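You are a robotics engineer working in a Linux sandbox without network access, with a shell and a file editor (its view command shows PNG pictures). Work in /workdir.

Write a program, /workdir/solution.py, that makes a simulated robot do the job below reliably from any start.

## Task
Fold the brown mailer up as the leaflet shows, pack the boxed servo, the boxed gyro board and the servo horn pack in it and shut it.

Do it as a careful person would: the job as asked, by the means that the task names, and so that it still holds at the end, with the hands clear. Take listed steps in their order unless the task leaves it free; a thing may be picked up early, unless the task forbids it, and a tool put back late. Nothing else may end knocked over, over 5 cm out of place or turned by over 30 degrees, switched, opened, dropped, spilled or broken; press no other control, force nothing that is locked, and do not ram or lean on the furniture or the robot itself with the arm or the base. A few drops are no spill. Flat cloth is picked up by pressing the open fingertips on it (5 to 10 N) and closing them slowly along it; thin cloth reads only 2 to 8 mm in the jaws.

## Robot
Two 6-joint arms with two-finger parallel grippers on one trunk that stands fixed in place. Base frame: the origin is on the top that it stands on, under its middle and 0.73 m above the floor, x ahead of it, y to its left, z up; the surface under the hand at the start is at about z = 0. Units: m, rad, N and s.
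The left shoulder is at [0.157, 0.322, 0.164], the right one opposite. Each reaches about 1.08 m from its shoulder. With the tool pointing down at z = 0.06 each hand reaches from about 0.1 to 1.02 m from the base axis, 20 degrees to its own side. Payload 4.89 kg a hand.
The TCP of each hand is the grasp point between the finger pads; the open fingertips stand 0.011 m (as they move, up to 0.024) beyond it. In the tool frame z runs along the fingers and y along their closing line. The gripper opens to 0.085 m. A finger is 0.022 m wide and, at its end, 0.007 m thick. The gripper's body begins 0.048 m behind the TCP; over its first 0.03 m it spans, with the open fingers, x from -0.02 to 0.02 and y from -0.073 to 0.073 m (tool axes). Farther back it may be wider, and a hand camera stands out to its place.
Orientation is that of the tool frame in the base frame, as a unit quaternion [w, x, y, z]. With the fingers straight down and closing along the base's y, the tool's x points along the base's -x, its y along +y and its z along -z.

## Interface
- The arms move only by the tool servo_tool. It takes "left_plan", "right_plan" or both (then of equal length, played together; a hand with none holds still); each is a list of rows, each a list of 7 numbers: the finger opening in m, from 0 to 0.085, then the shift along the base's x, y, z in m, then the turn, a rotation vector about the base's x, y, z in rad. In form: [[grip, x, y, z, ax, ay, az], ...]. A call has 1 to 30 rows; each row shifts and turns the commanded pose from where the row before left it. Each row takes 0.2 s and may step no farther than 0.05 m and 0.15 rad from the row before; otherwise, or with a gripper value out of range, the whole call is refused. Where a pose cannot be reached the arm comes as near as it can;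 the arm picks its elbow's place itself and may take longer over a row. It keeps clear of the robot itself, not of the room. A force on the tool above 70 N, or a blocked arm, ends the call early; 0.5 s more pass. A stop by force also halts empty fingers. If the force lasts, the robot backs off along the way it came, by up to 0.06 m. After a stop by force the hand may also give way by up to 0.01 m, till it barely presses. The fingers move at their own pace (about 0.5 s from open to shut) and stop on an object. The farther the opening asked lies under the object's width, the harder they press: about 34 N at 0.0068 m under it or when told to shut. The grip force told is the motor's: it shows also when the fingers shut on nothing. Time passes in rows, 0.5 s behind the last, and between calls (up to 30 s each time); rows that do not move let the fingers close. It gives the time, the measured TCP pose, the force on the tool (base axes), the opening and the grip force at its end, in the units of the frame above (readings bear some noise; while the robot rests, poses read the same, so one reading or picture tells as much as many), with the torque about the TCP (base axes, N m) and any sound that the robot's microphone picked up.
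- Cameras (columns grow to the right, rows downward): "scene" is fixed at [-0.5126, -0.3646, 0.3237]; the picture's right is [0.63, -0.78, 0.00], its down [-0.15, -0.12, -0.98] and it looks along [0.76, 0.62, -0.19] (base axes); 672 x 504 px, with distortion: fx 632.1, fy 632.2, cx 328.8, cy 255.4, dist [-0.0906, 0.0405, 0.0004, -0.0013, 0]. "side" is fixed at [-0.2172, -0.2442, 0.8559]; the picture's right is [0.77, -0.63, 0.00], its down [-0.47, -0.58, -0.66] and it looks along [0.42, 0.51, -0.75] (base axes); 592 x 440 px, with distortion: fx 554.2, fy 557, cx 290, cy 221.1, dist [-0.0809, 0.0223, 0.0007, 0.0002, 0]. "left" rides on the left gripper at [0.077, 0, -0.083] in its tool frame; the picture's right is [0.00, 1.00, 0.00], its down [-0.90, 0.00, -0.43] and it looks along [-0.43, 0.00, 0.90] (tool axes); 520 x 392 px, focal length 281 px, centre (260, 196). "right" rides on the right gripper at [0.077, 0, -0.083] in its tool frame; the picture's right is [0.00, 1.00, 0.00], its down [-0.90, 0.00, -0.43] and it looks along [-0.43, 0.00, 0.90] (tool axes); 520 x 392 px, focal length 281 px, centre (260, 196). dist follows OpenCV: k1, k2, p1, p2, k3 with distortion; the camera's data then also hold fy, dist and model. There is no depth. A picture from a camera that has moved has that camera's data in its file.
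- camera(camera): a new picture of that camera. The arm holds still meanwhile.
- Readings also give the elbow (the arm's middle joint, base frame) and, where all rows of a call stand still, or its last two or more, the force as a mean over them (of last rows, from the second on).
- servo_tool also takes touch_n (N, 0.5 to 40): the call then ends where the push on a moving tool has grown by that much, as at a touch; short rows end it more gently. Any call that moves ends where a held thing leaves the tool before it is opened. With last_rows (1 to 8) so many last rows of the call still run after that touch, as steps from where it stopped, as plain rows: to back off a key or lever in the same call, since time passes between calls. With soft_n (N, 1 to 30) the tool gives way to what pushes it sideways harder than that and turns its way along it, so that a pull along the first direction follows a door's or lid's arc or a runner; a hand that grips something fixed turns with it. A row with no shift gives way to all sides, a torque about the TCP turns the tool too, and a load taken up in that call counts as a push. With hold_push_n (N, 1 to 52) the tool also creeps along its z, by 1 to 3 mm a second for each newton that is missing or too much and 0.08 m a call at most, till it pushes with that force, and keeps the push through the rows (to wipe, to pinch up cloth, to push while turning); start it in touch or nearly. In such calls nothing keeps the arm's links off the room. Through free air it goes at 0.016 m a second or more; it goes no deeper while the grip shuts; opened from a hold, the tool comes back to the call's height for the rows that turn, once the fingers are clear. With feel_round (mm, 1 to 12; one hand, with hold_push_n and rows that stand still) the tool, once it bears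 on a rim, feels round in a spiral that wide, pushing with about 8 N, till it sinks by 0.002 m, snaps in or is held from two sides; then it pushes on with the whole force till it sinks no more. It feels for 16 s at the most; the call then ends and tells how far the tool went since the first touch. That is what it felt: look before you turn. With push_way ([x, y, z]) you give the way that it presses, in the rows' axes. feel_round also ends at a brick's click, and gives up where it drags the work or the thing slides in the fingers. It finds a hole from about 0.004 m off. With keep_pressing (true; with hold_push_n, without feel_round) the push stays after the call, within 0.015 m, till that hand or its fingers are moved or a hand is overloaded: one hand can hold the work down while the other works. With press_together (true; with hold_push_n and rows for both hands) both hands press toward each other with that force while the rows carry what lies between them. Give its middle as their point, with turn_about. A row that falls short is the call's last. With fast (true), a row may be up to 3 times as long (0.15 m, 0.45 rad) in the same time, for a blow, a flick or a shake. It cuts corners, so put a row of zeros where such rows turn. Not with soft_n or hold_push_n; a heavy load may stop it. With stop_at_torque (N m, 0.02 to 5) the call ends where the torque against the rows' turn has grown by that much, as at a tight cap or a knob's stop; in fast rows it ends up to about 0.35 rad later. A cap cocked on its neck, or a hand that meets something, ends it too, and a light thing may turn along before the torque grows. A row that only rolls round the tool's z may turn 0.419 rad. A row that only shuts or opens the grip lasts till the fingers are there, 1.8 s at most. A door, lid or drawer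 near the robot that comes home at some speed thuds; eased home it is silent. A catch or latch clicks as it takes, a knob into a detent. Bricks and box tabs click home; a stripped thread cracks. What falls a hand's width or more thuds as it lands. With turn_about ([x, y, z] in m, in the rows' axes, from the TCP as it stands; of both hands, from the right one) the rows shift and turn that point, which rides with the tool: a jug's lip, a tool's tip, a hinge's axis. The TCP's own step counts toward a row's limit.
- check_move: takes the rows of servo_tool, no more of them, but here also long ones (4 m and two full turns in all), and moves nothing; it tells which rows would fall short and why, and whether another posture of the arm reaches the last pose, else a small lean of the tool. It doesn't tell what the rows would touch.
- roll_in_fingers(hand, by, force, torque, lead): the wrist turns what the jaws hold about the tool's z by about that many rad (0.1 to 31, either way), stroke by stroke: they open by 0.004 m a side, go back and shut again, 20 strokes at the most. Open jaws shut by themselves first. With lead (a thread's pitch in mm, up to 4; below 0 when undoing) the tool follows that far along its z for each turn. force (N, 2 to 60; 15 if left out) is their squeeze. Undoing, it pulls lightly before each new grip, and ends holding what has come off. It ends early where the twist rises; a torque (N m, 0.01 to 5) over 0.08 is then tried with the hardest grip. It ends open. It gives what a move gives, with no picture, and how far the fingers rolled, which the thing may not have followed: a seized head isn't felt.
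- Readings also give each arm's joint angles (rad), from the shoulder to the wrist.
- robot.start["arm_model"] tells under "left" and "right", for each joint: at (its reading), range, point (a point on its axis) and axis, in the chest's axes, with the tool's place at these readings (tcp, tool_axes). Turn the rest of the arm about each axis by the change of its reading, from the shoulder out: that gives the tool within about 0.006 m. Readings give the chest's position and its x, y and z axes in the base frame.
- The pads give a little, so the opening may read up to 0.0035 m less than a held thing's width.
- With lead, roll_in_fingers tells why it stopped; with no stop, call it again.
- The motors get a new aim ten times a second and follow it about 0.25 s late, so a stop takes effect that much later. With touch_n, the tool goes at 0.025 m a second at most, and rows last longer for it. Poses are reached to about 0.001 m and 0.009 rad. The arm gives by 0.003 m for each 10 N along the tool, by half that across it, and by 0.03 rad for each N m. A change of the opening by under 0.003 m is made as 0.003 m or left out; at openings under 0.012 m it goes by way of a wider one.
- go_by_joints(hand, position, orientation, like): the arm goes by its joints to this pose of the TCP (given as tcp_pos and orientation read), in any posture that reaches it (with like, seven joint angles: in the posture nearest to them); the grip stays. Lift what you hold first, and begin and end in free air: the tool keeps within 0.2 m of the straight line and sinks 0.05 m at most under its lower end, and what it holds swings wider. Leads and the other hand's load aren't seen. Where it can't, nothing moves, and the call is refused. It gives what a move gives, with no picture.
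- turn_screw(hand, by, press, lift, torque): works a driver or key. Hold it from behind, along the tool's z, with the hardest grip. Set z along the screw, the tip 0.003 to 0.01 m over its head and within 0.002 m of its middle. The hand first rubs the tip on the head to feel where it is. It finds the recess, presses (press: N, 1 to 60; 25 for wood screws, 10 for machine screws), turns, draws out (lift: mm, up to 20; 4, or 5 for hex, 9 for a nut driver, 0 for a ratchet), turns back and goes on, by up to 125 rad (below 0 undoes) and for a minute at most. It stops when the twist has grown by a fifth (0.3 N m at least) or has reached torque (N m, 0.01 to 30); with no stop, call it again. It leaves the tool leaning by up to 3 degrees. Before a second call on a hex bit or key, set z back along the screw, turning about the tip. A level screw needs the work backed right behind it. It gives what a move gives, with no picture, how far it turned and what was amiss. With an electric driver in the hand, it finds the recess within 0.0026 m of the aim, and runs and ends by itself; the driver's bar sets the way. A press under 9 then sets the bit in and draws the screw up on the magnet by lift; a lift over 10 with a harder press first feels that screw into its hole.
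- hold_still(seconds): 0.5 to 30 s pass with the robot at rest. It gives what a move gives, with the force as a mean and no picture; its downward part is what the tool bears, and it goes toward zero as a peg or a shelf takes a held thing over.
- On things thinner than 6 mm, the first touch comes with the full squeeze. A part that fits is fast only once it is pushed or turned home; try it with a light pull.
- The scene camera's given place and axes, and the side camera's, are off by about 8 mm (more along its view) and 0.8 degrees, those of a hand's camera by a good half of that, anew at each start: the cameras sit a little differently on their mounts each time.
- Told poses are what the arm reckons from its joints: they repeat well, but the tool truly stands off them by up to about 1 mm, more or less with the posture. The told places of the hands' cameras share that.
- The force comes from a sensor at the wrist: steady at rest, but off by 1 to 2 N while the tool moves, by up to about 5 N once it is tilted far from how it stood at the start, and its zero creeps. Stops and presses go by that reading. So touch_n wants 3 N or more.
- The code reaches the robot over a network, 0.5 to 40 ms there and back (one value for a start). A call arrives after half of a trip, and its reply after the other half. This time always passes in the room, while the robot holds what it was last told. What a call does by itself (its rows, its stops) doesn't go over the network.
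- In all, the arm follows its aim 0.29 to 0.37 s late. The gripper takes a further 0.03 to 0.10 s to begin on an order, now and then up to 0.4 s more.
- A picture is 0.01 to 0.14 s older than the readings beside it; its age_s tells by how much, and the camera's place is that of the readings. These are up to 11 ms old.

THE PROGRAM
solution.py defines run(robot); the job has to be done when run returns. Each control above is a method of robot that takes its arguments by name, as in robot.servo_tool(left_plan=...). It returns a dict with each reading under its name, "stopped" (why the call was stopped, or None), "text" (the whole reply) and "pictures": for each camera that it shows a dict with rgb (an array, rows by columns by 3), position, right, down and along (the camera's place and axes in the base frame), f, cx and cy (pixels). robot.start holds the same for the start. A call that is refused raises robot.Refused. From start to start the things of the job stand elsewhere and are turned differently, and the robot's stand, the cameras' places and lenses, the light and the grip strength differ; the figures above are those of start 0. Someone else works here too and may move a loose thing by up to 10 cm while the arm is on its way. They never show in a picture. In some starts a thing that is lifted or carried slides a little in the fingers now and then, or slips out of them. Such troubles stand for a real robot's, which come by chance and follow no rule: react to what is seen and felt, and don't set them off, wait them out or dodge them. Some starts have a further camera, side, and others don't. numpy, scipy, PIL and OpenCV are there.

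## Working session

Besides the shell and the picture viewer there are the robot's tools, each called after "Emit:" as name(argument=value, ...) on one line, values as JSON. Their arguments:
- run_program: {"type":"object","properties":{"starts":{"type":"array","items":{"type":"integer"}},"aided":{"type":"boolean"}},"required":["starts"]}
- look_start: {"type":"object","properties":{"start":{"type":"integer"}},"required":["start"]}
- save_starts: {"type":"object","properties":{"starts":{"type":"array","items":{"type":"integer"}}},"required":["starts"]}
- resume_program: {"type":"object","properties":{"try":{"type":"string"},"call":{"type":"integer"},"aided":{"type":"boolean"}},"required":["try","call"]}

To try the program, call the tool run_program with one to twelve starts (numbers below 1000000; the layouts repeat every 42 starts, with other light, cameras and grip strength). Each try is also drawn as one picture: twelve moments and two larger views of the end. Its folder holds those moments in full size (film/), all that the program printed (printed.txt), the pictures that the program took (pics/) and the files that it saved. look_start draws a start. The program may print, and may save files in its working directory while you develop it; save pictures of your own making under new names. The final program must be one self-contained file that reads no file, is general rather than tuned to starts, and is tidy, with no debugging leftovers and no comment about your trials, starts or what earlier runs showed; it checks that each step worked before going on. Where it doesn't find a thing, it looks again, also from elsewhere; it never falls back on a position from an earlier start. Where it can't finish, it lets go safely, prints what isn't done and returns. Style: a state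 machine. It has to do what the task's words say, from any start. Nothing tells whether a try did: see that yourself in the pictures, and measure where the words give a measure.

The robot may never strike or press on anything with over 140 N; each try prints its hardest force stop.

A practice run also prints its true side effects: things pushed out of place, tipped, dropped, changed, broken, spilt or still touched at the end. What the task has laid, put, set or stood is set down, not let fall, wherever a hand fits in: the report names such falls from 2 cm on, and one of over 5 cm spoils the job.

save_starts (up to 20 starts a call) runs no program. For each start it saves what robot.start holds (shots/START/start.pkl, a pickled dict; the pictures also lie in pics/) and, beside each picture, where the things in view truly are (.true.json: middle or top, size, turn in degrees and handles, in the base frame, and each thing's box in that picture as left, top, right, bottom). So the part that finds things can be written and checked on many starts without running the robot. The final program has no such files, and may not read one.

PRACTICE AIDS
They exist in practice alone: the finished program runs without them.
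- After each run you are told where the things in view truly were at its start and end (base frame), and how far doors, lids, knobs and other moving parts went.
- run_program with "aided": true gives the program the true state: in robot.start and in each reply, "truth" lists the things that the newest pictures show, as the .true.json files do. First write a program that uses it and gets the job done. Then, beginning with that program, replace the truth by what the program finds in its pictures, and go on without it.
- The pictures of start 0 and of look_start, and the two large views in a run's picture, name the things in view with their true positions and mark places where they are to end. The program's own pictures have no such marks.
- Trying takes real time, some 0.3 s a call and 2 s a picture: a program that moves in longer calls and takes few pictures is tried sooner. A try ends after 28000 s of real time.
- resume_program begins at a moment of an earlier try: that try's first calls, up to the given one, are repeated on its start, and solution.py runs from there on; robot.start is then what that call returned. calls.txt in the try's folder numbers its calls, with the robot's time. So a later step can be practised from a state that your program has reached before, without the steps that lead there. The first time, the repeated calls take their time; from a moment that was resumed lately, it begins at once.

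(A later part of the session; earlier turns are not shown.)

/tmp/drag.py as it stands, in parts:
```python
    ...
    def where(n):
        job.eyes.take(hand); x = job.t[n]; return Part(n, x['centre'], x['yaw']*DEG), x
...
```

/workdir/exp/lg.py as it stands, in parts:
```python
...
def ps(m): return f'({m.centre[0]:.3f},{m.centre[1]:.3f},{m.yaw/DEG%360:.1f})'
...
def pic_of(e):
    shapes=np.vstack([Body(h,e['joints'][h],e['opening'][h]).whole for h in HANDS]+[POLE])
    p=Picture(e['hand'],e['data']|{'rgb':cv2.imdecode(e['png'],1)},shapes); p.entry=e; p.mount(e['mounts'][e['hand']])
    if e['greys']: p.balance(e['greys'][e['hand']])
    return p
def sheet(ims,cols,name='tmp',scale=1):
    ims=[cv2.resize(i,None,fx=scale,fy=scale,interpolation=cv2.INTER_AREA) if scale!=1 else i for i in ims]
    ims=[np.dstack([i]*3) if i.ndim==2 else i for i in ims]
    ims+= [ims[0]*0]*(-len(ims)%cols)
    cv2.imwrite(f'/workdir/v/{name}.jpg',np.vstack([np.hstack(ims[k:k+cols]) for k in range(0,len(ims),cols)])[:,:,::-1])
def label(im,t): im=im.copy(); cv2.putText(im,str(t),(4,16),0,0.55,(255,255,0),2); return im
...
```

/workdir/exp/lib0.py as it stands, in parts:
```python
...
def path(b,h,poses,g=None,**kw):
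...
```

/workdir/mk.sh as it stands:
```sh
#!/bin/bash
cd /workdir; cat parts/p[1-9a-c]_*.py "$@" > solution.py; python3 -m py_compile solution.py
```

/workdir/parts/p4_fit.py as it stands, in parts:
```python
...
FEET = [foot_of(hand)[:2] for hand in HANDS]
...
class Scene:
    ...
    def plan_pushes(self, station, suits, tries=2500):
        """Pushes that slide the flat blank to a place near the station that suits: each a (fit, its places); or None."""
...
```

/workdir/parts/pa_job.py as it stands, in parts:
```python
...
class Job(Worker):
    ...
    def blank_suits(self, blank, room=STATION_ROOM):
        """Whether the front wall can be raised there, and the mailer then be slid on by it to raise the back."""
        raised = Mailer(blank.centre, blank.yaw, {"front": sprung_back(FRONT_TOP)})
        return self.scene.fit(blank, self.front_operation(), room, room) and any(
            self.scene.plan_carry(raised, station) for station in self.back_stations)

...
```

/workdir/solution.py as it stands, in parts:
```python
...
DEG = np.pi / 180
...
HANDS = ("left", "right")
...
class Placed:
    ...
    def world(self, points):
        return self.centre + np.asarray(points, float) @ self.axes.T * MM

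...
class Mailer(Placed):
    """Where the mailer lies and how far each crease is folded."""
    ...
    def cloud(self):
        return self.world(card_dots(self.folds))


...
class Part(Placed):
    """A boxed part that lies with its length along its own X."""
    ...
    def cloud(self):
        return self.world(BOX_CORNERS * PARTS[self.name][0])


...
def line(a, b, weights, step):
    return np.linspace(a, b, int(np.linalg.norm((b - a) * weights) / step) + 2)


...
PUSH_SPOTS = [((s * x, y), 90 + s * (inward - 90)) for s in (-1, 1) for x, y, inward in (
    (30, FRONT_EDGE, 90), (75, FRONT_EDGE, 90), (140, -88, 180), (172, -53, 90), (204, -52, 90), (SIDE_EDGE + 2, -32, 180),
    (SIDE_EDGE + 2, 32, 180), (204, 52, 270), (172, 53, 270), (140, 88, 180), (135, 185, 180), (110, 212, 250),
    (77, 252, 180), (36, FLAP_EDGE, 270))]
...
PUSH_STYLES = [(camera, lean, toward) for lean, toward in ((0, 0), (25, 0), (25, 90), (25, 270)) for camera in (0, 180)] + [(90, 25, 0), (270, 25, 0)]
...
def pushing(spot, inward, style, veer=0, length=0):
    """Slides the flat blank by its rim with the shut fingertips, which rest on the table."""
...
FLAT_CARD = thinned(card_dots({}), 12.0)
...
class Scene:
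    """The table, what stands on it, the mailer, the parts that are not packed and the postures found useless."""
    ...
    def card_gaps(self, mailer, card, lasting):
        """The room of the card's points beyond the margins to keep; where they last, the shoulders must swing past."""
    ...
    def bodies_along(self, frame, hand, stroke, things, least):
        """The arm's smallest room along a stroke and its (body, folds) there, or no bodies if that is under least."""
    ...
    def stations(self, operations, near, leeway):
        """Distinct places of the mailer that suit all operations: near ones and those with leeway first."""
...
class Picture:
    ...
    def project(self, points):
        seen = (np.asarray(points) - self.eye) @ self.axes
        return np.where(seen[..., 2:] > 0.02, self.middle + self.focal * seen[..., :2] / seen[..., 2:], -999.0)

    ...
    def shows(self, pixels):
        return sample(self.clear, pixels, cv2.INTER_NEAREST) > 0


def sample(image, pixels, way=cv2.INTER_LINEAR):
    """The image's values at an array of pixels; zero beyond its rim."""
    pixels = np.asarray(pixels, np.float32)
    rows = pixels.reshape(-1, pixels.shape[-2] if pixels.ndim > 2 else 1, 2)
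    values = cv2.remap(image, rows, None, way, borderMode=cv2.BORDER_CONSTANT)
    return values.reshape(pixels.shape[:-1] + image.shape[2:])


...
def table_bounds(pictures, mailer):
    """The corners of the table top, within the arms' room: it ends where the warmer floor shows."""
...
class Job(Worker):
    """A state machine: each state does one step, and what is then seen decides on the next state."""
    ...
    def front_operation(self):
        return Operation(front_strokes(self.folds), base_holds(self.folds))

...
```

View /workdir/runs/066_start135/film.png

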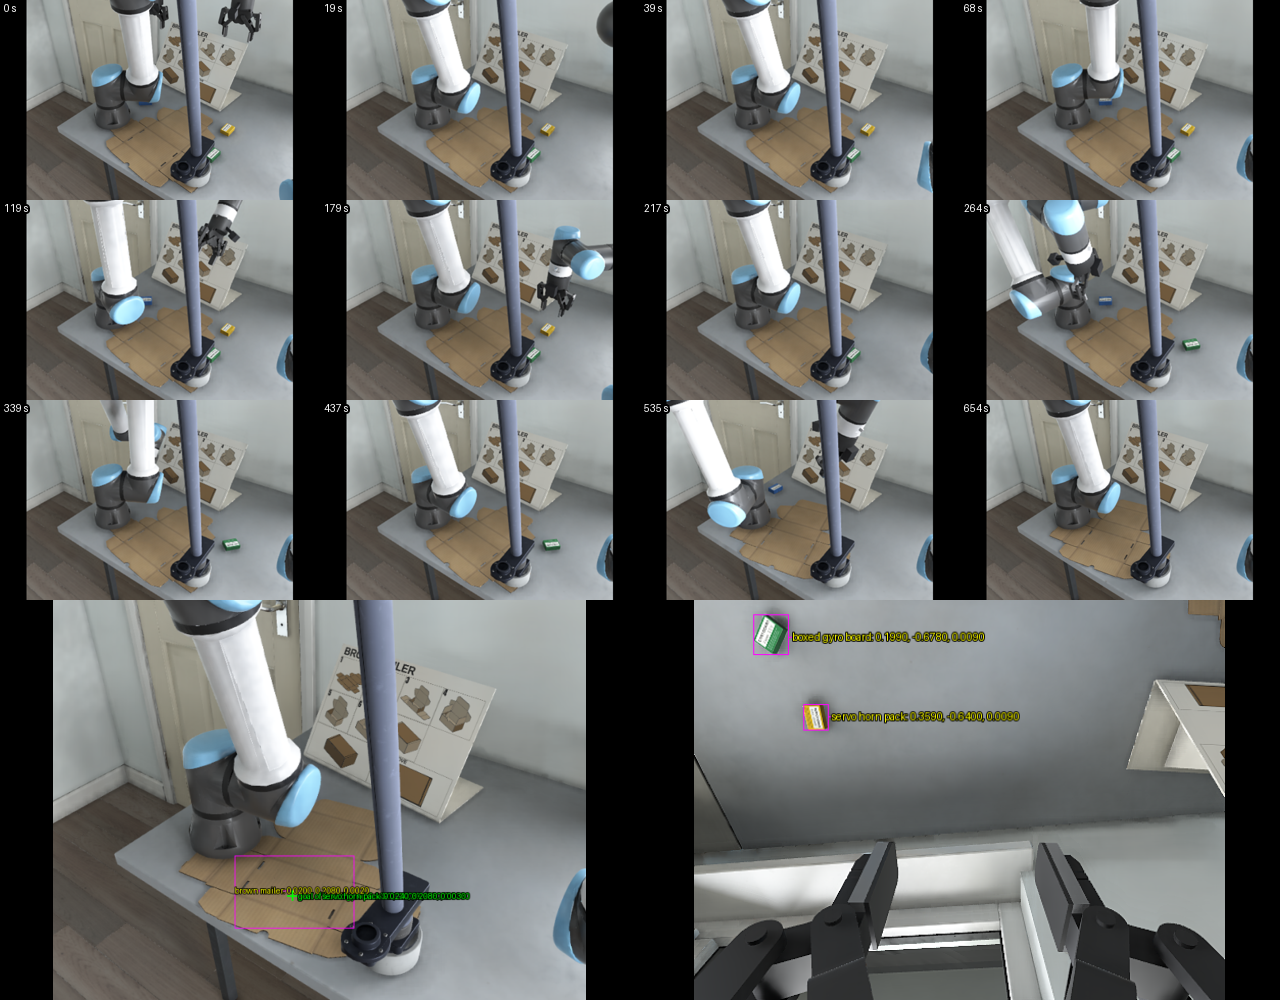

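```bash
cd /workdir; ./mk.sh; cat > /tmp/pp.py <<'E'
import sys; sys.path[:0]=['/workdir','/workdir/exp']
from lg import *
import solution as S
def load(path):
    d=pickle.load(open(glob.glob('/workdir/runs/'+path)[0],'rb')); b,o,m,parts=d['scene']
    sc=Scene(b,o,Mailer(*m)); sc.parts={n:Part(n,*v) for n,v in parts.items()}
    j=Job.__new__(Job); j.scene=sc; j.station=None; return j
if __name__=='__main__':
    j=load(sys.argv[1]); sc=j.scene; m=sc.mailer
    print(ps(m), {k:round(v,3) for k,v in sc.card_gaps(m,FLAT_CARD,FLAT_CARD).items()}, sc.low, sc.high)
    for spot,inward in PUSH_SPOTS:
        ok=[(h[0],st) for st in PUSH_STYLES for h in HANDS if sc.bodies_along(m,h,pushing(spot,inward,st),sc.things,0.002)[1]]
        print(spot,inward,m.world([*spot,0])[:2].round(3),round((inward+m.yaw/DEG)%360),ok)
    t=time.time()
    for st in itertools.islice(filter(j.blank_suits, sc.stations([j.front_operation()], m, 0.04)),6): print(ps(st),round(time.time()-t))
    import matplotlib; matplotlib.use('Agg'); import matplotlib.pyplot as plt
    plt.figure(figsize=(8,9)); o=sc.obstacles[:-1]; plt.scatter(o[:,0],o[:,1],c=o[:,2],s=3); c=m.cloud(); plt.plot(c[:,0],c[:,1],'.',color='tan'); plt.axis('equal'); plt.grid(); plt.savefig('/workdir/v/tmp.png')
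E
OMP_NUM_THREADS=1 python3 /tmp/pp.py '066_start135/state_0040.pkl' & OMP_NUM_THREADS=1 python3 /tmp/pp.py '066_start135/state_0133.pkl' > /tmp/b.txt 2>&1; wait; cat /tmp/b.txt
```

```text
(0.019,0.185,260.8) {'base on the table': -0.001, 'card to things': 0.031, 'card to pole': 15.198, 'card to feet': 12.296, 'card to shoulders': 15.162} [-0.05 -0.92] [0.66  0.575]
(-30, -118.5) 90 [-0.093  0.234] 351 [('r', (0, 0, 0)), ('r', (180, 0, 0)), ('r', (0, 25, 0)), ('r', (180, 25, 0)), ('r', (0, 25, 90)), ('r', (180, 25, 90)), ('l', (0, 25, 270)), ('l', (180, 25, 270)), ('r', (270, 25, 0))]
(-75, -118.5) 90 [-0.086  0.278] 351 [('r', (0, 0, 0)), ('r', (180, 0, 0)), ('r', (0, 25, 0)), ('r', (180, 25, 0)), ('l', (0, 25, 270)), ('l', (180, 25, 270)), ('r', (270, 25, 0))]
(-140, -88) 0 [-0.045  0.337] 261 [('r', (0, 0, 0)), ('r', (0, 25, 0)), ('r', (0, 25, 90)), ('r', (90, 25, 0)), ('r', (270, 25, 0))]
(-172, -53) 90 [-0.006  0.363] 351 [('r', (0, 25, 0)), ('r', (180, 25, 0)), ('r', (0, 25, 270)), ('r', (180, 25, 270)), ('r', (270, 25, 0))]
(-204, -52) 90 [0.    0.395] 351 [('r', (0, 25, 270)), ('r', (180, 25, 270))]
(-224.0, -32) 0 [0.023 0.411] 261 []
(-224.0, 32) 0 [0.087 0.401] 261 [('r', (0, 25, 0)), ('r', (0, 25, 90)), ('r', (90, 25, 0)), ('r', (270, 25, 0))]
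(-204, 52) -90 [0.103 0.378] 171 [('r', (0, 0, 0)), ('r', (180, 0, 0)), ('r', (0, 25, 90)), ('r', (180, 25, 90))]
(-172, 53) -90 [0.099 0.347] 171 [('r', (0, 0, 0)), ('r', (180, 0, 0)), ('r', (0, 25, 90)), ('r', (180, 25, 90))]
(-140, 88) 0 [0.128 0.309] 261 [('r', (0, 0, 0)), ('r', (0, 25, 0)), ('r', (0, 25, 90)), ('r', (180, 25, 90)), ('r', (0, 25, 270)), ('r', (90, 25, 0)), ('r', (270, 25, 0))]
(-135, 185) 0 [0.223 0.289] 261 [('r', (0, 0, 0)), ('r', (180, 0, 0)), ('r', (0, 25, 0)), ('r', (180, 25, 0)), ('l', (0, 25, 90)), ('r', (0, 25, 90)), ('l', (180, 25, 90)), ('r', (180, 25, 90)), ('r', (0, 25, 270)), ('r', (90, 25, 0)), ('r', (270, 25, 0))]
(-110, 212) -70 [0.246 0.26 ] 191 [('r', (0, 0, 0)), ('r', (180, 0, 0)), ('r', (0, 25, 0)), ('r', (180, 25, 0)), ('l', (0, 25, 90)), ('r', (0, 25, 90)), ('l', (180, 25, 90)), ('r', (180, 25, 90)), ('r', (0, 25, 270)), ('r', (180, 25, 270)), ('r', (90, 25, 0)), ('r', (270, 25, 0))]
(-77, 252) 0 [0.28  0.221] 261 [('l', (0, 0, 0)), ('r', (0, 0, 0)), ('l', (180, 0, 0)), ('r', (180, 0, 0)), ('l', (0, 25, 0)), ('r', (0, 25, 0)), ('l', (180, 25, 0)), ('r', (180, 25, 0)), ('l', (0, 25, 90)), ('l', (180, 25, 90)), ('r', (0, 25, 270)), ('l', (90, 25, 0)), ('r', (90, 25, 0)), ('l', (270, 25, 0)), ('r', (270, 25, 0))]
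(-36, 285.0) -90 [0.306 0.175] 171 [('l', (0, 0, 0)), ('r', (0, 0, 0)), ('r', (0, 25, 0)), ('r', (180, 25, 0)), ('l', (0, 25, 90)), ('r', (0, 25, 90)), ('l', (0, 25, 270)), ('r', (0, 25, 270)), ('r', (90, 25, 0)), ('r', (270, 25, 0))]
(30, -118.5) 90 [-0.102  0.174] 351 [('l', (0, 0, 0)), ('l', (180, 0, 0)), ('l', (0, 25, 0)), ('l', (180, 25, 0)), ('r', (0, 25, 90)), ('r', (180, 25, 90)), ('l', (0, 25, 270)), ('l', (180, 25, 270))]
(75, -118.5) 90 [-0.11  0.13] 351 [('l', (0, 0, 0)), ('l', (180, 0, 0)), ('l', (0, 25, 0)), ('l', (180, 25, 0)), ('r', (0, 25, 90)), ('r', (180, 25, 90)), ('l', (90, 25, 0))]
(140, -88) 180 [-0.09   0.061] 81 []
(172, -53) 90 [-0.06   0.024] 351 []
(204, -52) 90 [-0.065 -0.008] 351 []
(224.0, -32) 180 [-0.048 -0.031] 81 []
(224.0, 32) 180 [ 0.015 -0.041] 81 []
(204, 52) 270 [ 0.038 -0.025] 171 []
(172, 53) 270 [0.044 0.007] 171 []
(140, 88) 180 [0.084 0.033] 81 [('l', (0, 25, 270)), ('r', (0, 25, 270)), ('l', (180, 25, 270)), ('r', (180, 25, 270)), ('l', (90, 25, 0)), ('r', (90, 25, 0)), ('l', (270, 25, 0)), ('r', (270, 25, 0))]
(135, 185) 180 [0.18  0.022] 81 [('l', (0, 0, 0)), ('r', (0, 0, 0)), ('l', (180, 0, 0)), ('r', (180, 0, 0)), ('l', (0, 25, 0)), ('r', (0, 25, 0)), ('l', (180, 25, 0)), ('r', (180, 25, 0)), ('l', (0, 25, 90)), ('l', (180, 25, 90)), ('r', (180, 25, 90)), ('l', (0, 25, 270)), ('r', (0, 25, 270)), ('l', (180, 25, 270)), ('r', (180, 25, 270)), ('l', (90, 25, 0)), ('r', (90, 25, 0)), ('l', (270, 25, 0)), ('r', (270, 25, 0))]
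(110, 212) 250 [0.211 0.043] 151 [('l', (0, 0, 0)), ('r', (0, 0, 0)), ('l', (180, 0, 0)), ('r', (180, 0, 0)), ('l', (0, 25, 0)), ('r', (0, 25, 0)), ('l', (180, 25, 0)), ('r', (180, 25, 0)), ('l', (0, 25, 90)), ('r', (0, 25, 90)), ('l', (180, 25, 90)), ('r', (180, 25, 90)), ('l', (0, 25, 270)), ('r', (0, 25, 270)), ('r', (180, 25, 270)), ('l', (90, 25, 0)), ('r', (90, 25, 0)), ('l', (270, 25, 0))]
(77, 252) 180 [0.256 0.069] 81 [('l', (0, 0, 0)), ('r', (0, 0, 0)), ('l', (180, 0, 0)), ('r', (180, 0, 0)), ('l', (0, 25, 0)), ('r', (0, 25, 0)), ('l', (180, 25, 0)), ('r', (180, 25, 0)), ('l', (0, 25, 90)), ('r', (0, 25, 90)), ('l', (180, 25, 90)), ('r', (180, 25, 90)), ('l', (0, 25, 270)), ('r', (0, 25, 270)), ('l', (180, 25, 270)), ('r', (180, 25, 270)), ('l', (90, 25, 0)), ('r', (90, 25, 0)), ('l', (270, 25, 0)), ('r', (270, 25, 0))]
(36, 285.0) 270 [0.295 0.104] 171 [('l', (0, 0, 0)), ('r', (0, 0, 0)), ('l', (0, 25, 0)), ('r', (0, 25, 0)), ('l', (180, 25, 0)), ('r', (180, 25, 0)), ('l', (0, 25, 90)), ('r', (0, 25, 90)), ('l', (0, 25, 270)), ('r', (0, 25, 270)), ('l', (90, 25, 0)), ('r', (90, 25, 0)), ('l', (270, 25, 0)), ('r', (270, 25, 0))]
(0.240,-0.160,195.0) 12
(0.280,-0.200,210.0) 16
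(0.280,-0.200,180.0) 21
(0.320,-0.160,195.0) 23
(0.240,-0.120,165.0) 26
(0.320,-0.240,195.0) 27
(0.021,0.207,281.2) {'base on the table': -0.003, 'card to things': 0.032, 'card to pole': 15.198, 'card to feet': 12.296, 'card to shoulders': 15.162} [-0.05 -0.92] [0.66  0.575]
(-30, -118.5) 90 [-0.101  0.213] 11 [('l', (0, 0, 0)), ('r', (0, 0, 0)), ('l', (180, 0, 0)), ('r', (180, 0, 0)), ('r', (0, 25, 0)), ('r', (180, 25, 0)), ('r', (0, 25, 90)), ('r', (180, 25, 90)), ('l', (0, 25, 270)), ('l', (180, 25, 270)), ('r', (90, 25, 0)), ('r', (270, 25, 0))]
(-75, -118.5) 90 [-0.11   0.257] 11 [('r', (0, 0, 0)), ('r', (180, 0, 0)), ('r', (0, 25, 0)), ('r', (180, 25, 0)), ('l', (0, 25, 270)), ('l', (180, 25, 270)), ('r', (90, 25, 0)), ('r', (270, 25, 0))]
(-140, -88) 0 [-0.093  0.327] 281 [('r', (0, 0, 0)), ('r', (0, 25, 0)), ('r', (90, 25, 0)), ('r', (270, 25, 0))]
(-172, -53) 90 [-0.065  0.365] 11 [('r', (0, 0, 0)), ('r', (180, 0, 0)), ('r', (0, 25, 270)), ('r', (180, 25, 270))]
(-204, -52) 90 [-0.07   0.397] 11 [('r', (0, 25, 270)), ('r', (180, 25, 270))]
(-224.0, -32) 0 [-0.054  0.42 ] 281 []
(-224.0, 32) 0 [0.008 0.433] 281 []
(-204, 52) -90 [0.032 0.417] 191 [('r', (0, 25, 90)), ('r', (180, 25, 90))]
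(-172, 53) -90 [0.039 0.386] 191 [('r', (0, 25, 90)), ('r', (180, 25, 90))]
(-140, 88) 0 [0.08  0.361] 281 [('r', (0, 25, 0)), ('r', (180, 25, 0)), ('r', (0, 25, 90)), ('r', (180, 25, 90)), ('r', (90, 25, 0)), ('r', (270, 25, 0))]
(-135, 185) 0 [0.176 0.375] 281 [('r', (0, 0, 0)), ('r', (180, 0, 0)), ('r', (0, 25, 0)), ('r', (180, 25, 0)), ('r', (0, 25, 90)), ('r', (180, 25, 90)), ('r', (90, 25, 0)), ('r', (270, 25, 0))]
(-110, 212) -70 [0.207 0.356] 211 [('r', (0, 0, 0)), ('r', (180, 0, 0)), ('r', (0, 25, 0)), ('r', (180, 25, 0)), ('l', (0, 25, 90)), ('r', (0, 25, 90)), ('l', (180, 25, 90)), ('r', (180, 25, 90)), ('r', (90, 25, 0)), ('r', (270, 25, 0))]
(-77, 252) 0 [0.253 0.332] 281 [('r', (0, 0, 0)), ('r', (180, 0, 0)), ('l', (0, 25, 0)), ('r', (0, 25, 0)), ('l', (180, 25, 0)), ('r', (180, 25, 0)), ('l', (0, 25, 90)), ('r', (0, 25, 90)), ('l', (180, 25, 90)), ('r', (180, 25, 90)), ('r', (0, 25, 270)), ('r', (180, 25, 270)), ('l', (90, 25, 0)), ('r', (90, 25, 0)), ('l', (270, 25, 0)), ('r', (270, 25, 0))]
(-36, 285.0) -90 [0.293 0.298] 191 [('l', (0, 0, 0)), ('r', (0, 0, 0)), ('r', (180, 0, 0)), ('r', (0, 25, 0)), ('r', (180, 25, 0)), ('l', (0, 25, 90)), ('r', (0, 25, 270)), ('r', (180, 25, 270)), ('r', (90, 25, 0)), ('r', (270, 25, 0))]
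(30, -118.5) 90 [-0.09   0.154] 11 [('l', (0, 0, 0)), ('l', (180, 0, 0)), ('r', (0, 25, 0)), ('r', (180, 25, 0)), ('r', (0, 25, 90)), ('r', (180, 25, 90)), ('r', (90, 25, 0)), ('r', (270, 25, 0))]
(75, -118.5) 90 [-0.081  0.11 ] 11 [('l', (0, 25, 0)), ('l', (180, 25, 0)), ('r', (0, 25, 90)), ('r', (180, 25, 90)), ('l', (90, 25, 0))]
(140, -88) 180 [-0.038  0.053] 101 []
(172, -53) 90 [0.002 0.028] 11 []
(204, -52) 90 [ 0.009 -0.003] 11 []
(224.0, -32) 180 [ 0.033 -0.019] 101 []
(224.0, 32) 180 [ 0.096 -0.006] 101 [('l', (0, 25, 270)), ('r', (0, 25, 270)), ('l', (180, 25, 270)), ('r', (180, 25, 270))]
(204, 52) 270 [0.112 0.017] 191 [('l', (180, 0, 0)), ('r', (180, 0, 0)), ('l', (0, 25, 90)), ('r', (0, 25, 90)), ('l', (180, 25, 90)), ('r', (180, 25, 90)), ('l', (180, 25, 270)), ('r', (180, 25, 270))]
(172, 53) 270 [0.106 0.049] 191 [('l', (180, 0, 0)), ('r', (180, 0, 0)), ('l', (180, 25, 90)), ('r', (180, 25, 90)), ('r', (0, 25, 270)), ('r', (180, 25, 270))]
(140, 88) 180 [0.134 0.087] 101 [('l', (0, 0, 0)), ('r', (0, 0, 0)), ('l', (180, 0, 0)), ('r', (180, 0, 0)), ('r', (0, 25, 0)), ('r', (180, 25, 0)), ('l', (0, 25, 270)), ('r', (0, 25, 270)), ('l', (180, 25, 270)), ('r', (180, 25, 270)), ('r', (90, 25, 0)), ('r', (270, 25, 0))]
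(135, 185) 180 [0.228 0.111] 101 [('l', (0, 0, 0)), ('r', (0, 0, 0)), ('l', (180, 0, 0)), ('r', (180, 0, 0)), ('r', (0, 25, 0)), ('r', (180, 25, 0)), ('l', (0, 25, 90)), ('r', (0, 25, 90)), ('l', (180, 25, 90)), ('r', (180, 25, 90)), ('l', (0, 25, 270)), ('r', (0, 25, 270)), ('l', (180, 25, 270)), ('r', (180, 25, 270)), ('r', (90, 25, 0)), ('r', (270, 25, 0))]
(110, 212) 250 [0.25 0.14] 171 [('l', (0, 0, 0)), ('r', (0, 0, 0)), ('l', (180, 0, 0)), ('r', (180, 0, 0)), ('r', (0, 25, 0)), ('r', (180, 25, 0)), ('l', (0, 25, 90)), ('r', (0, 25, 90)), ('l', (180, 25, 90)), ('r', (180, 25, 90)), ('l', (0, 25, 270)), ('r', (0, 25, 270)), ('r', (180, 25, 270)), ('r', (90, 25, 0)), ('r', (270, 25, 0))]
(77, 252) 180 [0.283 0.181] 101 [('l', (0, 0, 0)), ('r', (0, 0, 0)), ('l', (180, 0, 0)), ('r', (180, 0, 0)), ('r', (0, 25, 0)), ('r', (180, 25, 0)), ('l', (0, 25, 90)), ('r', (0, 25, 90)), ('l', (180, 25, 90)), ('r', (180, 25, 90)), ('r', (90, 25, 0)), ('r', (270, 25, 0))]
(36, 285.0) 270 [0.307 0.227] 191 [('l', (0, 0, 0)), ('r', (0, 0, 0)), ('l', (180, 0, 0)), ('r', (180, 0, 0)), ('r', (0, 25, 0)), ('r', (180, 25, 0)), ('r', (0, 25, 270)), ('r', (180, 25, 270)), ('r', (90, 25, 0)), ('r', (270, 25, 0))]
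(0.240,-0.160,195.0) 17
(0.280,-0.200,210.0) 21
(0.280,-0.200,180.0) 27
(0.320,-0.160,195.0) 28
(0.320,-0.240,195.0) 30
(0.160,0.120,60.0) 32
Traceback (most recent call last):
  File "/tmp/pp.py", line 16, in <module>
    import matplotlib; matplotlib.use('Agg'); import matplotlib.pyplot as plt
    ^^^^^^^^^^^^^^^^^
ModuleNotFoundError: No module named 'matplotlib'Traceback (most recent call last):
  File "/tmp/pp.py", line 16, in <module>
    import matplotlib; matplotlib.use('Agg'); import matplotlib.pyplot as plt
    ^^^^^^^^^^^^^^^^^
ModuleNotFoundError: No module named 'matplotlib'
```

```bash
cd /workdir; cat > /tmp/pp2.py <<'E'
import sys; sys.path[:0]=['/tmp']
from pp import *
j=load(sys.argv[1]); sc=j.scene; m=sc.mailer
st=Mailer((0.24,-0.16),195*DEG,m.folds)
log=[]; fa=sc.fit_arms; cg=sc.card_gaps; C=Counter()
def fit_arms(frame,op,*a,**k):
    r=fa(frame,op,*a,**k); C['fit',bool(r)]+=1
    if r and 'push' in r.stroke.parts: log.append(ps(frame))
    return r
sc.fit_arms=fit_arms
def gaps(*a):
    g=cg(*a)
    for n,v in g.items():
        if v<-0.003: C[n]+=1
    return g
sc.card_gaps=gaps
def suits(e):
    r=j.blank_suits(e); print('suits',ps(e),bool(r)); return r
t=time.time(); p=sc.plan_pushes(st,suits); print(time.time()-t,p and [ps(x[1][-1]) for x in p],C,len(log)); print(list(dict.fromkeys(log))[:90])
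im=np.full((900,900,3),255,np.uint8)
def px(p): return (int(450-p[1]*500),int(600-p[0]*700*5/7))
for o in sc.obstacles[:-1][np.argsort(-sc.obstacles[:-1,2])]: cv2.circle(im,px(o),2,(0,0,255) if o[2]<0.02 else (255,160,0),-1)
for mm,c in((m,(0,120,200)),(st,(0,160,0))):
    for o in mm.cloud(): cv2.circle(im,px(o),1,c,-1)
for f in FEET+[(0,0)]: cv2.circle(im,px(f),35,(0,0,0),1)
cv2.imwrite('/workdir/v/tmp.png',im)
E
OMP_NUM_THREADS=1 python3 /tmp/pp2.py '066_start135/state_0040.pkl'
```

```text
20.63682270050049 None Counter({('fit', False): 1824, 'card to things': 811, 'base on the table': 789, ('fit', True): 37}) 37
['(0.019,0.185,260.8)', '(0.020,0.193,274.4)', '(0.034,0.213,274.9)', '(0.028,0.196,284.2)', '(0.038,0.186,260.8)', '(0.031,0.203,285.5)', '(0.042,0.173,254.8)', '(0.023,0.235,270.9)', '(0.020,0.189,266.6)', '(0.035,0.191,270.6)', '(0.020,0.192,266.8)', '(0.032,0.200,279.7)', '(0.027,0.203,261.6)', '(0.041,0.236,284.9)', '(0.042,0.222,261.7)', '(0.051,0.226,261.6)']
```

View /workdir/v/tmp.png

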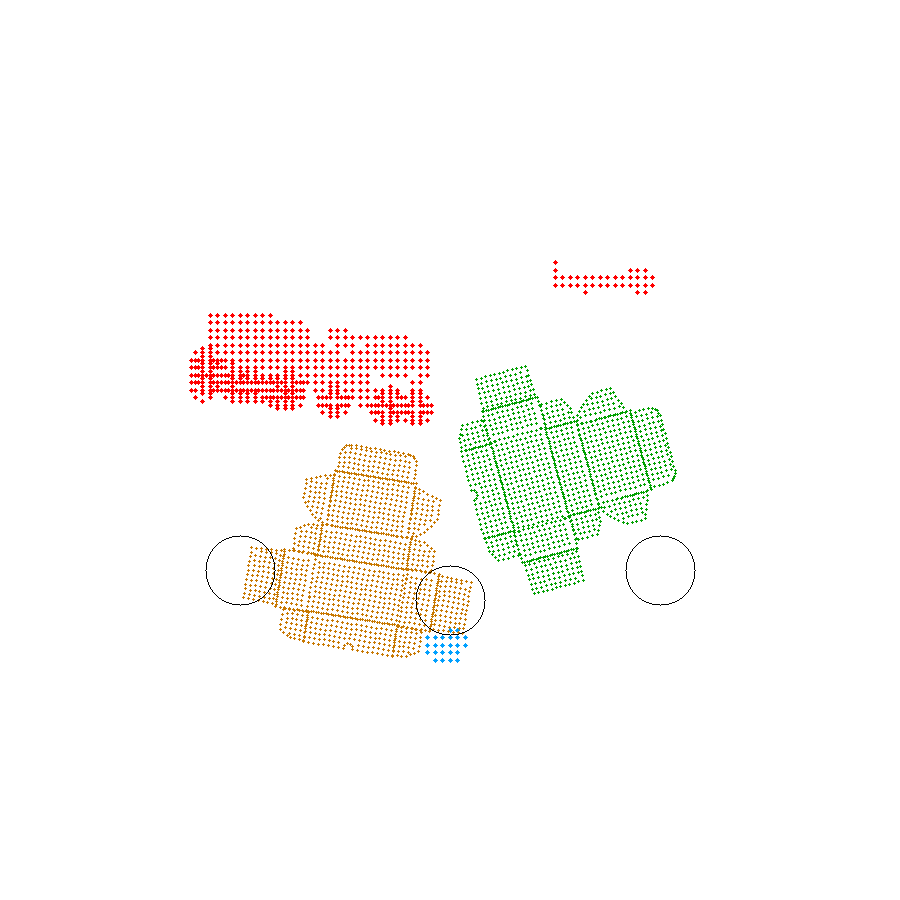

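```bash
cd /workdir; cat > /tmp/tb.py <<'E'
import sys; sys.path[:0]=['/workdir','/workdir/exp']
from lg import *
import solution as S
S.TABLE_BACK=-1; ims=[]
for r in sorted(glob.glob('runs/06[036]_*')):
    E=pickle.load(open(r+'/log_001.pkl','rb')); st=sorted(glob.glob(r+'/state_*.pkl'))[1]; d=pickle.load(open(st,'rb'))
    if not d['scene']: continue
    m=Mailer(*d['scene'][2]); P=[]
    for e in E:
        e['greys']=d['greys']; e['mounts']={h:d['mounts'][0].reshape(2,6)[k] for k,h in enumerate(HANDS)}; P.append(pic_of(e))
    print(r[5:],int(r.split('start')[1])%42,len(P),np.round(table_bounds([p for k,p in enumerate(P) if k%8 in(2,4,6)],m),3).ravel(),np.round(table_bounds(P[::2],m),3).ravel(),'blank',m.cloud().min(0)[:2].round(3),m.cloud().max(0)[:2].round(3))
    if r[5:] in sys.argv:
        xs,ys=np.arange(0.7,-0.3,-0.003),np.arange(0.85,-0.95,-0.003); grid=np.dstack([*np.meshgrid(xs,ys,indexing='ij'),np.zeros((len(xs),len(ys)))])
        st=np.array([np.where(p.shows(p.project(grid))[...,None],sample(p.rgb,p.project(grid)),np.nan) for p in P[::2]]); im=np.uint8(np.nan_to_num(np.nanmedian(st,0)))
        for x in (0,-0.05,-0.1,-0.15): cv2.line(im,(0,int((0.7-x)/0.003)),(30,int((0.7-x)/0.003)),(255,0,0))
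        ims.append(label(im,r[5:]))
sheet(ims,2)
E
OMP_NUM_THREADS=1 python3 -W ignore /tmp/tb.py 066_start135 066_start139 066_start142 066_start141 066_start133 063_start125
```

```text
060_start43 1 16 [-0.24  -0.675  0.52   0.8  ] [-0.24  -0.675  0.52   0.8  ] blank [ 0.051 -0.424] [0.489 0.022]
060_start45 3 16 [-0.12 -0.92  0.66  0.58] [-0.24  -0.92   0.66   0.575] blank [-0.054 -0.025] [0.357 0.424]
060_start46 4 16 [-0.24  -0.875  0.42   0.8  ] [-0.24  -0.875  0.42   0.8  ] blank [ 0.015 -0.678] [ 0.439 -0.223]
060_start47 5 16 [-0.24 -0.87  0.42  0.67] [-0.24 -0.87  0.42  0.67] blank [ 0.02 -0.64] [ 0.427 -0.194]
060_start53 11 16 [-0.24  -0.825  0.37   0.8  ] [-0.24  -0.825  0.37   0.8  ] blank [-0.052 -0.65 ] [ 0.38  -0.194]
060_start65 23 16 [-0.24  -0.525  0.47   0.8  ] [-0.24  -0.525  0.47   0.8  ] blank [-0.003 -0.313] [0.434 0.125]
060_start68 26 16 [-0.065 -0.92   0.66   0.625] [-0.07  -0.92   0.66   0.625] blank [-0.077 -0.047] [0.349 0.408]
060_start72 30 16 [-0.07  -0.92   0.66   0.625] [-0.07  -0.92   0.66   0.625] blank [-0.032  0.023] [0.408 0.461]
060_start73 31 16 [-0.24 -0.92  0.47  0.8 ] [-0.24 -0.92  0.47  0.8 ] blank [ 0.072 -0.873] [ 0.511 -0.435]
060_start75 33 16 [-0.19  -0.775  0.425  0.8  ] [-0.24  -0.775  0.425  0.8  ] blank [-0.054 -0.592] [ 0.379 -0.137]
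060_start80 38 16 [-0.065 -0.92   0.66   0.525] [-0.07  -0.92   0.66   0.525] blank [ 0.025 -0.067] [0.429 0.378]
060_start83 41 16 [-0.07  -0.92   0.66   0.525] [-0.24  -0.92   0.66   0.525] blank [-0.046 -0.059] [0.369 0.392]
063_start104 20 16 [-0.24  -0.725  0.47   0.8  ] [-0.24  -0.725  0.47   0.8  ] blank [-0.015 -0.564] [ 0.422 -0.115]
063_start107 23 16 [-0.24  -0.525  0.47   0.8  ] [-0.24  -0.525  0.47   0.8  ] blank [-0.002 -0.314] [0.435 0.124]
063_start122 38 16 [-0.07  -0.92   0.66   0.525] [-0.07  -0.92   0.66   0.525] blank [ 0.024 -0.068] [0.429 0.376]
063_start125 41 16 [-0.065 -0.92   0.66   0.525] [-0.075 -0.92   0.66   0.53 ] blank [-0.042 -0.059] [0.372 0.392]
063_start85 1 16 [-0.24  -0.675  0.52   0.8  ] [-0.24  -0.675  0.52   0.8  ] blank [ 0.052 -0.425] [0.49  0.021]
063_start86 2 16 [-0.065 -0.92   0.66   0.525] [-0.07  -0.92   0.66   0.525] blank [-0.068 -0.05 ] [0.336 0.394]
063_start87 3 16 [-0.12  -0.92   0.66   0.575] [-0.12  -0.92   0.66   0.575] blank [-0.055 -0.025] [0.356 0.424]
063_start88 4 16 [-0.24 -0.87  0.42  0.8 ] [-0.24 -0.87  0.42  0.8 ] blank [ 0.016 -0.676] [ 0.44  -0.221]
063_start90 6 16 [-0.07  -0.92   0.66   0.525] [-0.07  -0.92   0.66   0.525] blank [-0.014  0.004] [0.405 0.458]
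063_start91 7 16 [-0.07  -0.92   0.66   0.625] [-0.07  -0.92   0.66   0.625] blank [-0.085 -0.036] [0.349 0.419]
063_start92 8 16 [-0.07  -0.92   0.66   0.525] [-0.07  -0.92   0.66   0.525] blank [-0.018 -0.031] [0.421 0.408]
063_start99 15 16 [-0.24  -0.725  0.47   0.8  ] [-0.24  -0.725  0.47   0.8  ] blank [-0.027 -0.587] [ 0.395 -0.133]
066_start133 7 16 [-0.07  -0.92   0.66   0.625] [-0.07  -0.92   0.66   0.625] blank [-0.084 -0.036] [0.349 0.419]
066_start135 9 16 [-0.115 -0.92   0.66   0.575] [-0.12  -0.92   0.66   0.575] blank [-0.113 -0.042] [0.31  0.412]
066_start136 10 16 [-0.07  -0.92   0.66   0.625] [-0.07  -0.92   0.66   0.625] blank [-0.039 -0.034] [0.398 0.406]
066_start138 12 16 [-0.065 -0.92   0.66   0.525] [-0.07  -0.92   0.66   0.525] blank [-0.041 -0.05 ] [0.396 0.386]
066_start139 13 16 [-0.07  -0.92   0.66   0.525] [-0.07  -0.92   0.66   0.525] blank [-0.058 -0.041] [0.352 0.408]
066_start140 14 16 [-0.065 -0.92   0.66   0.52 ] [-0.065 -0.92   0.66   0.525] blank [ 0.06  -0.041] [0.464 0.403]
066_start141 15 16 [-0.24  -0.725  0.47   0.8  ] [-0.24  -0.725  0.47   0.8  ] blank [-0.026 -0.586] [ 0.396 -0.131]
066_start142 16 16 [-0.065 -0.92   0.66   0.525] [-0.07  -0.92   0.66   0.525] blank [ 0.008 -0.148] [0.437 0.308]
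066_start143 17 16 [-0.065 -0.92   0.66   0.525] [-0.07  -0.92   0.66   0.525] blank [-0.011  0.001] [0.425 0.455]
066_start147 21 16 [-0.24  -0.875  0.42   0.8  ] [-0.24  -0.875  0.42   0.8  ] blank [-0.068 -0.656] [ 0.362 -0.2  ]
066_start155 29 16 [-0.24  -0.825  0.47   0.8  ] [-0.24  -0.825  0.47   0.8  ] blank [-0.015 -0.763] [ 0.422 -0.312]
066_start161 35 16 [-0.24  -0.775  0.425  0.8  ] [-0.24  -0.775  0.425  0.8  ] blank [-0.062 -0.661] [ 0.368 -0.205]
```

View /workdir/v/tmp.jpg

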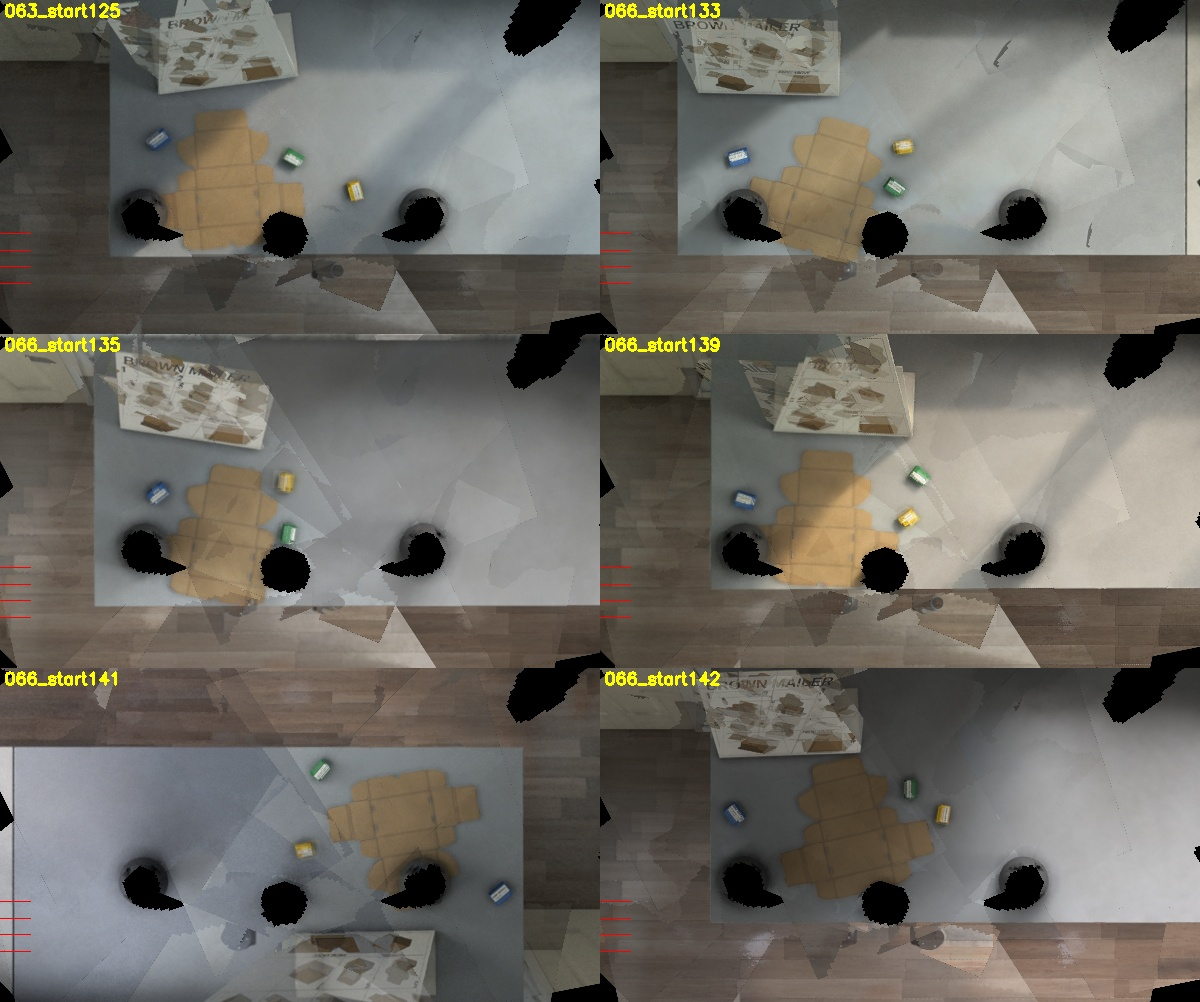

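```bash
cd /workdir; cat exp/mock.py
```

```text
import sys,time,io,contextlib,traceback; sys.path[:0]=['/tmp/mk','/workdir','/workdir/exp']
import solution as SOL
from pl import *
from common import start
class MockRobot:
    Refused=KeyError
    def __init__(s,i):
        st=start(i); s.start={k:v for k,v in st.items() if k!='pictures'}; a=Arms(s); s.p={h:a.pose(h) for h in HANDS}; s.w={h:0.085 for h in HANDS}; s.t=0; s.calls=0; s.pics=0; s.F={h:0 for h in HANDS}; s.q={}
    def read(s,stopped=None,text=''):
        r={'t':s.t,'stopped':stopped,'text':text}; s.calls+=1
        for h in HANDS:
            q=solve_joints(h,s.p[h]); assert q is not None,('IK',h,s.p[h])
            x,y,z,w=Rotation.from_matrix(s.p[h][1]).as_quat()
            r.update({h+'_tcp_pos':s.p[h][0],h+'_orientation':[w,x,y,z],h+'_opening':s.w[h] or 0.003,h+'_finger_force':10,h+'_wrist_force':[0,0,s.F[h]],h+'_joint angles':np.insert(q,2,0)})
        return r
    def hold_still(s,seconds): s.t+=seconds; return s.read()
    def servo_tool(s,left_plan=None,right_plan=None,touch_n=None,hold_push_n=None,push_way=None,keep_pressing=False):
        h='left' if left_plan else 'right'; plan=left_plan or right_plan; assert 1<=len(plan)<=30; went=0; s.t+=0.5; s.F[h]=30*keep_pressing
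        for row in plan:
            assert 0<=row[0]<=0.085 and np.linalg.norm(row[1:4])<=0.05 and np.linalg.norm(row[4:])<=0.15,row
            s.p[h]=(s.p[h][0]+row[1:4],turn(row[4:])@s.p[h][1]); s.w[h]=row[0]; s.t+=0.2; went+=np.linalg.norm(row[1:4])
            q=solve_joints(h,s.p[h]); assert q is not None,('IK row',h,np.round(s.q.get(h,0),2))
            if h in s.q and np.abs(q-s.q[h]).max()>0.6: print('  JUMP',h,np.round(s.q[h],2),np.round(q,2))
            s.q[h]=q
            if np.linalg.norm(row[1:4])>0.02 and other(h) in s.q:
                B=Body(h,q,row[0]); g=gap(B.whole,Body(other(h),s.q[other(h)],s.w[other(h)]).whole)
                if g<0.003: print('  ARMS',round(g*1000,-1))
            if touch_n and touch_n<20 and went>0.008: return s.read('touch')
        if hold_push_n and push_way[2]==0: s.p[h]=(s.p[h][0]+0.009*np.array(push_way),s.p[h][1])
        return s.read(text='heard: click, click' if row[0]==0.007 else '')
class MockJob(Job):
    def survey(s,slants):
        for hand in HANDS: s.arms.shift(hand,max(0.0,CLEAR_HEIGHT-s.arms.aim[hand][0][2])*UP,0.045)
        for hand in HANDS[::-1] if s.full else ():
            if not s.view_twice(hand,BEHIND_SHOULDERS[hand],0.42,FROM_AROUND): print('  NO VIEW behind',hand)
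            for spot in SURVEY[hand]:
                if not s.view_twice(hand,np.array([*spot,0.0])+0.28*PATCH,SURVEY_HEIGHT,slants): print('  NO VIEW',hand,spot)
        if 'survey' in sys.argv: raise KeyError('surveyed')
        s.scene=scene_of(s.i); o=s.scene.obstacles; near=np.linalg.norm(o[:,:2]-CLAMP,axis=1)<0.075
        if near.any():
            S=Scene((s.scene.low,s.scene.high),o[~near|(o[:,2]>0.07)],s.scene.mailer); S.parts=s.scene.parts; s.scene=S
    def glance(s,hand): s.arms.robot.pics+=1
    def note_packed(s,name,pics):
        if name not in s.scene.parts: s.done.add(name)
    def look(s,ex=None,doubtful=()):
        ex=ex or {}; m=s.scene.mailer; d=np.zeros(3)
        if not any(m.folds.values()) and not ex: d=s.rng.normal(size=3)*[0.008,0.008,0.06]
        m=s.scene.mailer=Mailer(m.centre[:2]+d[:2],m.yaw+d[2],m.folds|ex)
        for k,sl in enumerate([FROM_ABOVE,from_aside(m,45,135),from_aside(m,225,315)][:1 if is_flat(m.folds) else 3] if s.full else ()):
            h=s.holder
            if not s.view(m.cloud()[::8],0.42,sl,least=0.5 if k else 0.75): print('  NO VIEW',k)
            if h and not s.holder: print('  [let go for view',k)
    def carry(s,*ops,**k):
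        t=time.time(); Job.carry(s,*ops,**k); print(f'  carried {ps(s.scene.mailer)} {time.time()-t:.0f}s')
    def park(s,name,busy=FAR_AWAY):
        t=time.time(); Job.park(s,name,busy); print(f'  parked {name[-5:]} {ps(s.scene.parts[name])} {time.time()-t:.0f}s')
    def prepare(s,op,*l):
        f=Job.prepare(s,op,*l); print(f'  [{f.hand[0]}{op.strokes.index(f.stroke)} {f.room*1000:.0f} {ps(s.scene.mailer)}]'); return f
_pt=SOL.plan_travel; CUR=[0,0]
def plan_travel(space,a,b):
    t=time.time(); r=_pt(space,a,b)
    if r is None or time.time()-t>5:
        import pickle; CUR[1]+=1; pickle.dump((space.hand,space.opening,space.neighbour.joints,space.neighbour.hand,space.tree.data,space.margin,a,b),open(f'/tmp/travel_{CUR[0]}_{CUR[1]}_{"ok" if r else "no"}.pkl','wb'))
    return r
SOL.plan_travel=plan_travel
def one(a):
    CUR[0]=a[0]
    i,full=a
    R=MockRobot(i); J=MockJob(R); J.i=i; J.full=full; J.rng=np.random.default_rng(i); t=time.time()
    def take(h): R.pics+=1; return True
    J.eyes.take=take; SOL.best_part=lambda pics,name,scene,near=None: near
    out=io.StringIO()
    with contextlib.redirect_stdout(out):
        try: J.run()
        except Exception: traceback.print_exc(file=out)
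    txt=out.getvalue(); open(f'/tmp/mock_{i}.txt','w').write(txt)
    L=txt.split('\n'); bad=[l.strip() for l in L if l.startswith('  ') and not l.startswith(('  [','  carried','  parked','  File','   '))]
    return f"{i} cpu {time.time()-t:.0f} sim {R.t:.0f} calls {R.calls} pics {R.pics} push {txt.count('place_blank')} park {txt.count('parked')} carry {txt.count('carried')} | {L[-2][:120]} {dict(Counter(bad))}"
if __name__=='__main__':
    from multiprocessing import Pool
    full='full' in sys.argv; ids=[int(a) for a in sys.argv[1:] if a.isdigit()] or range(42)
    for o in Pool(1 if "one" in sys.argv else 2).imap(one,[(i,full) for i in ids]): print(o[:900],flush=True)
```

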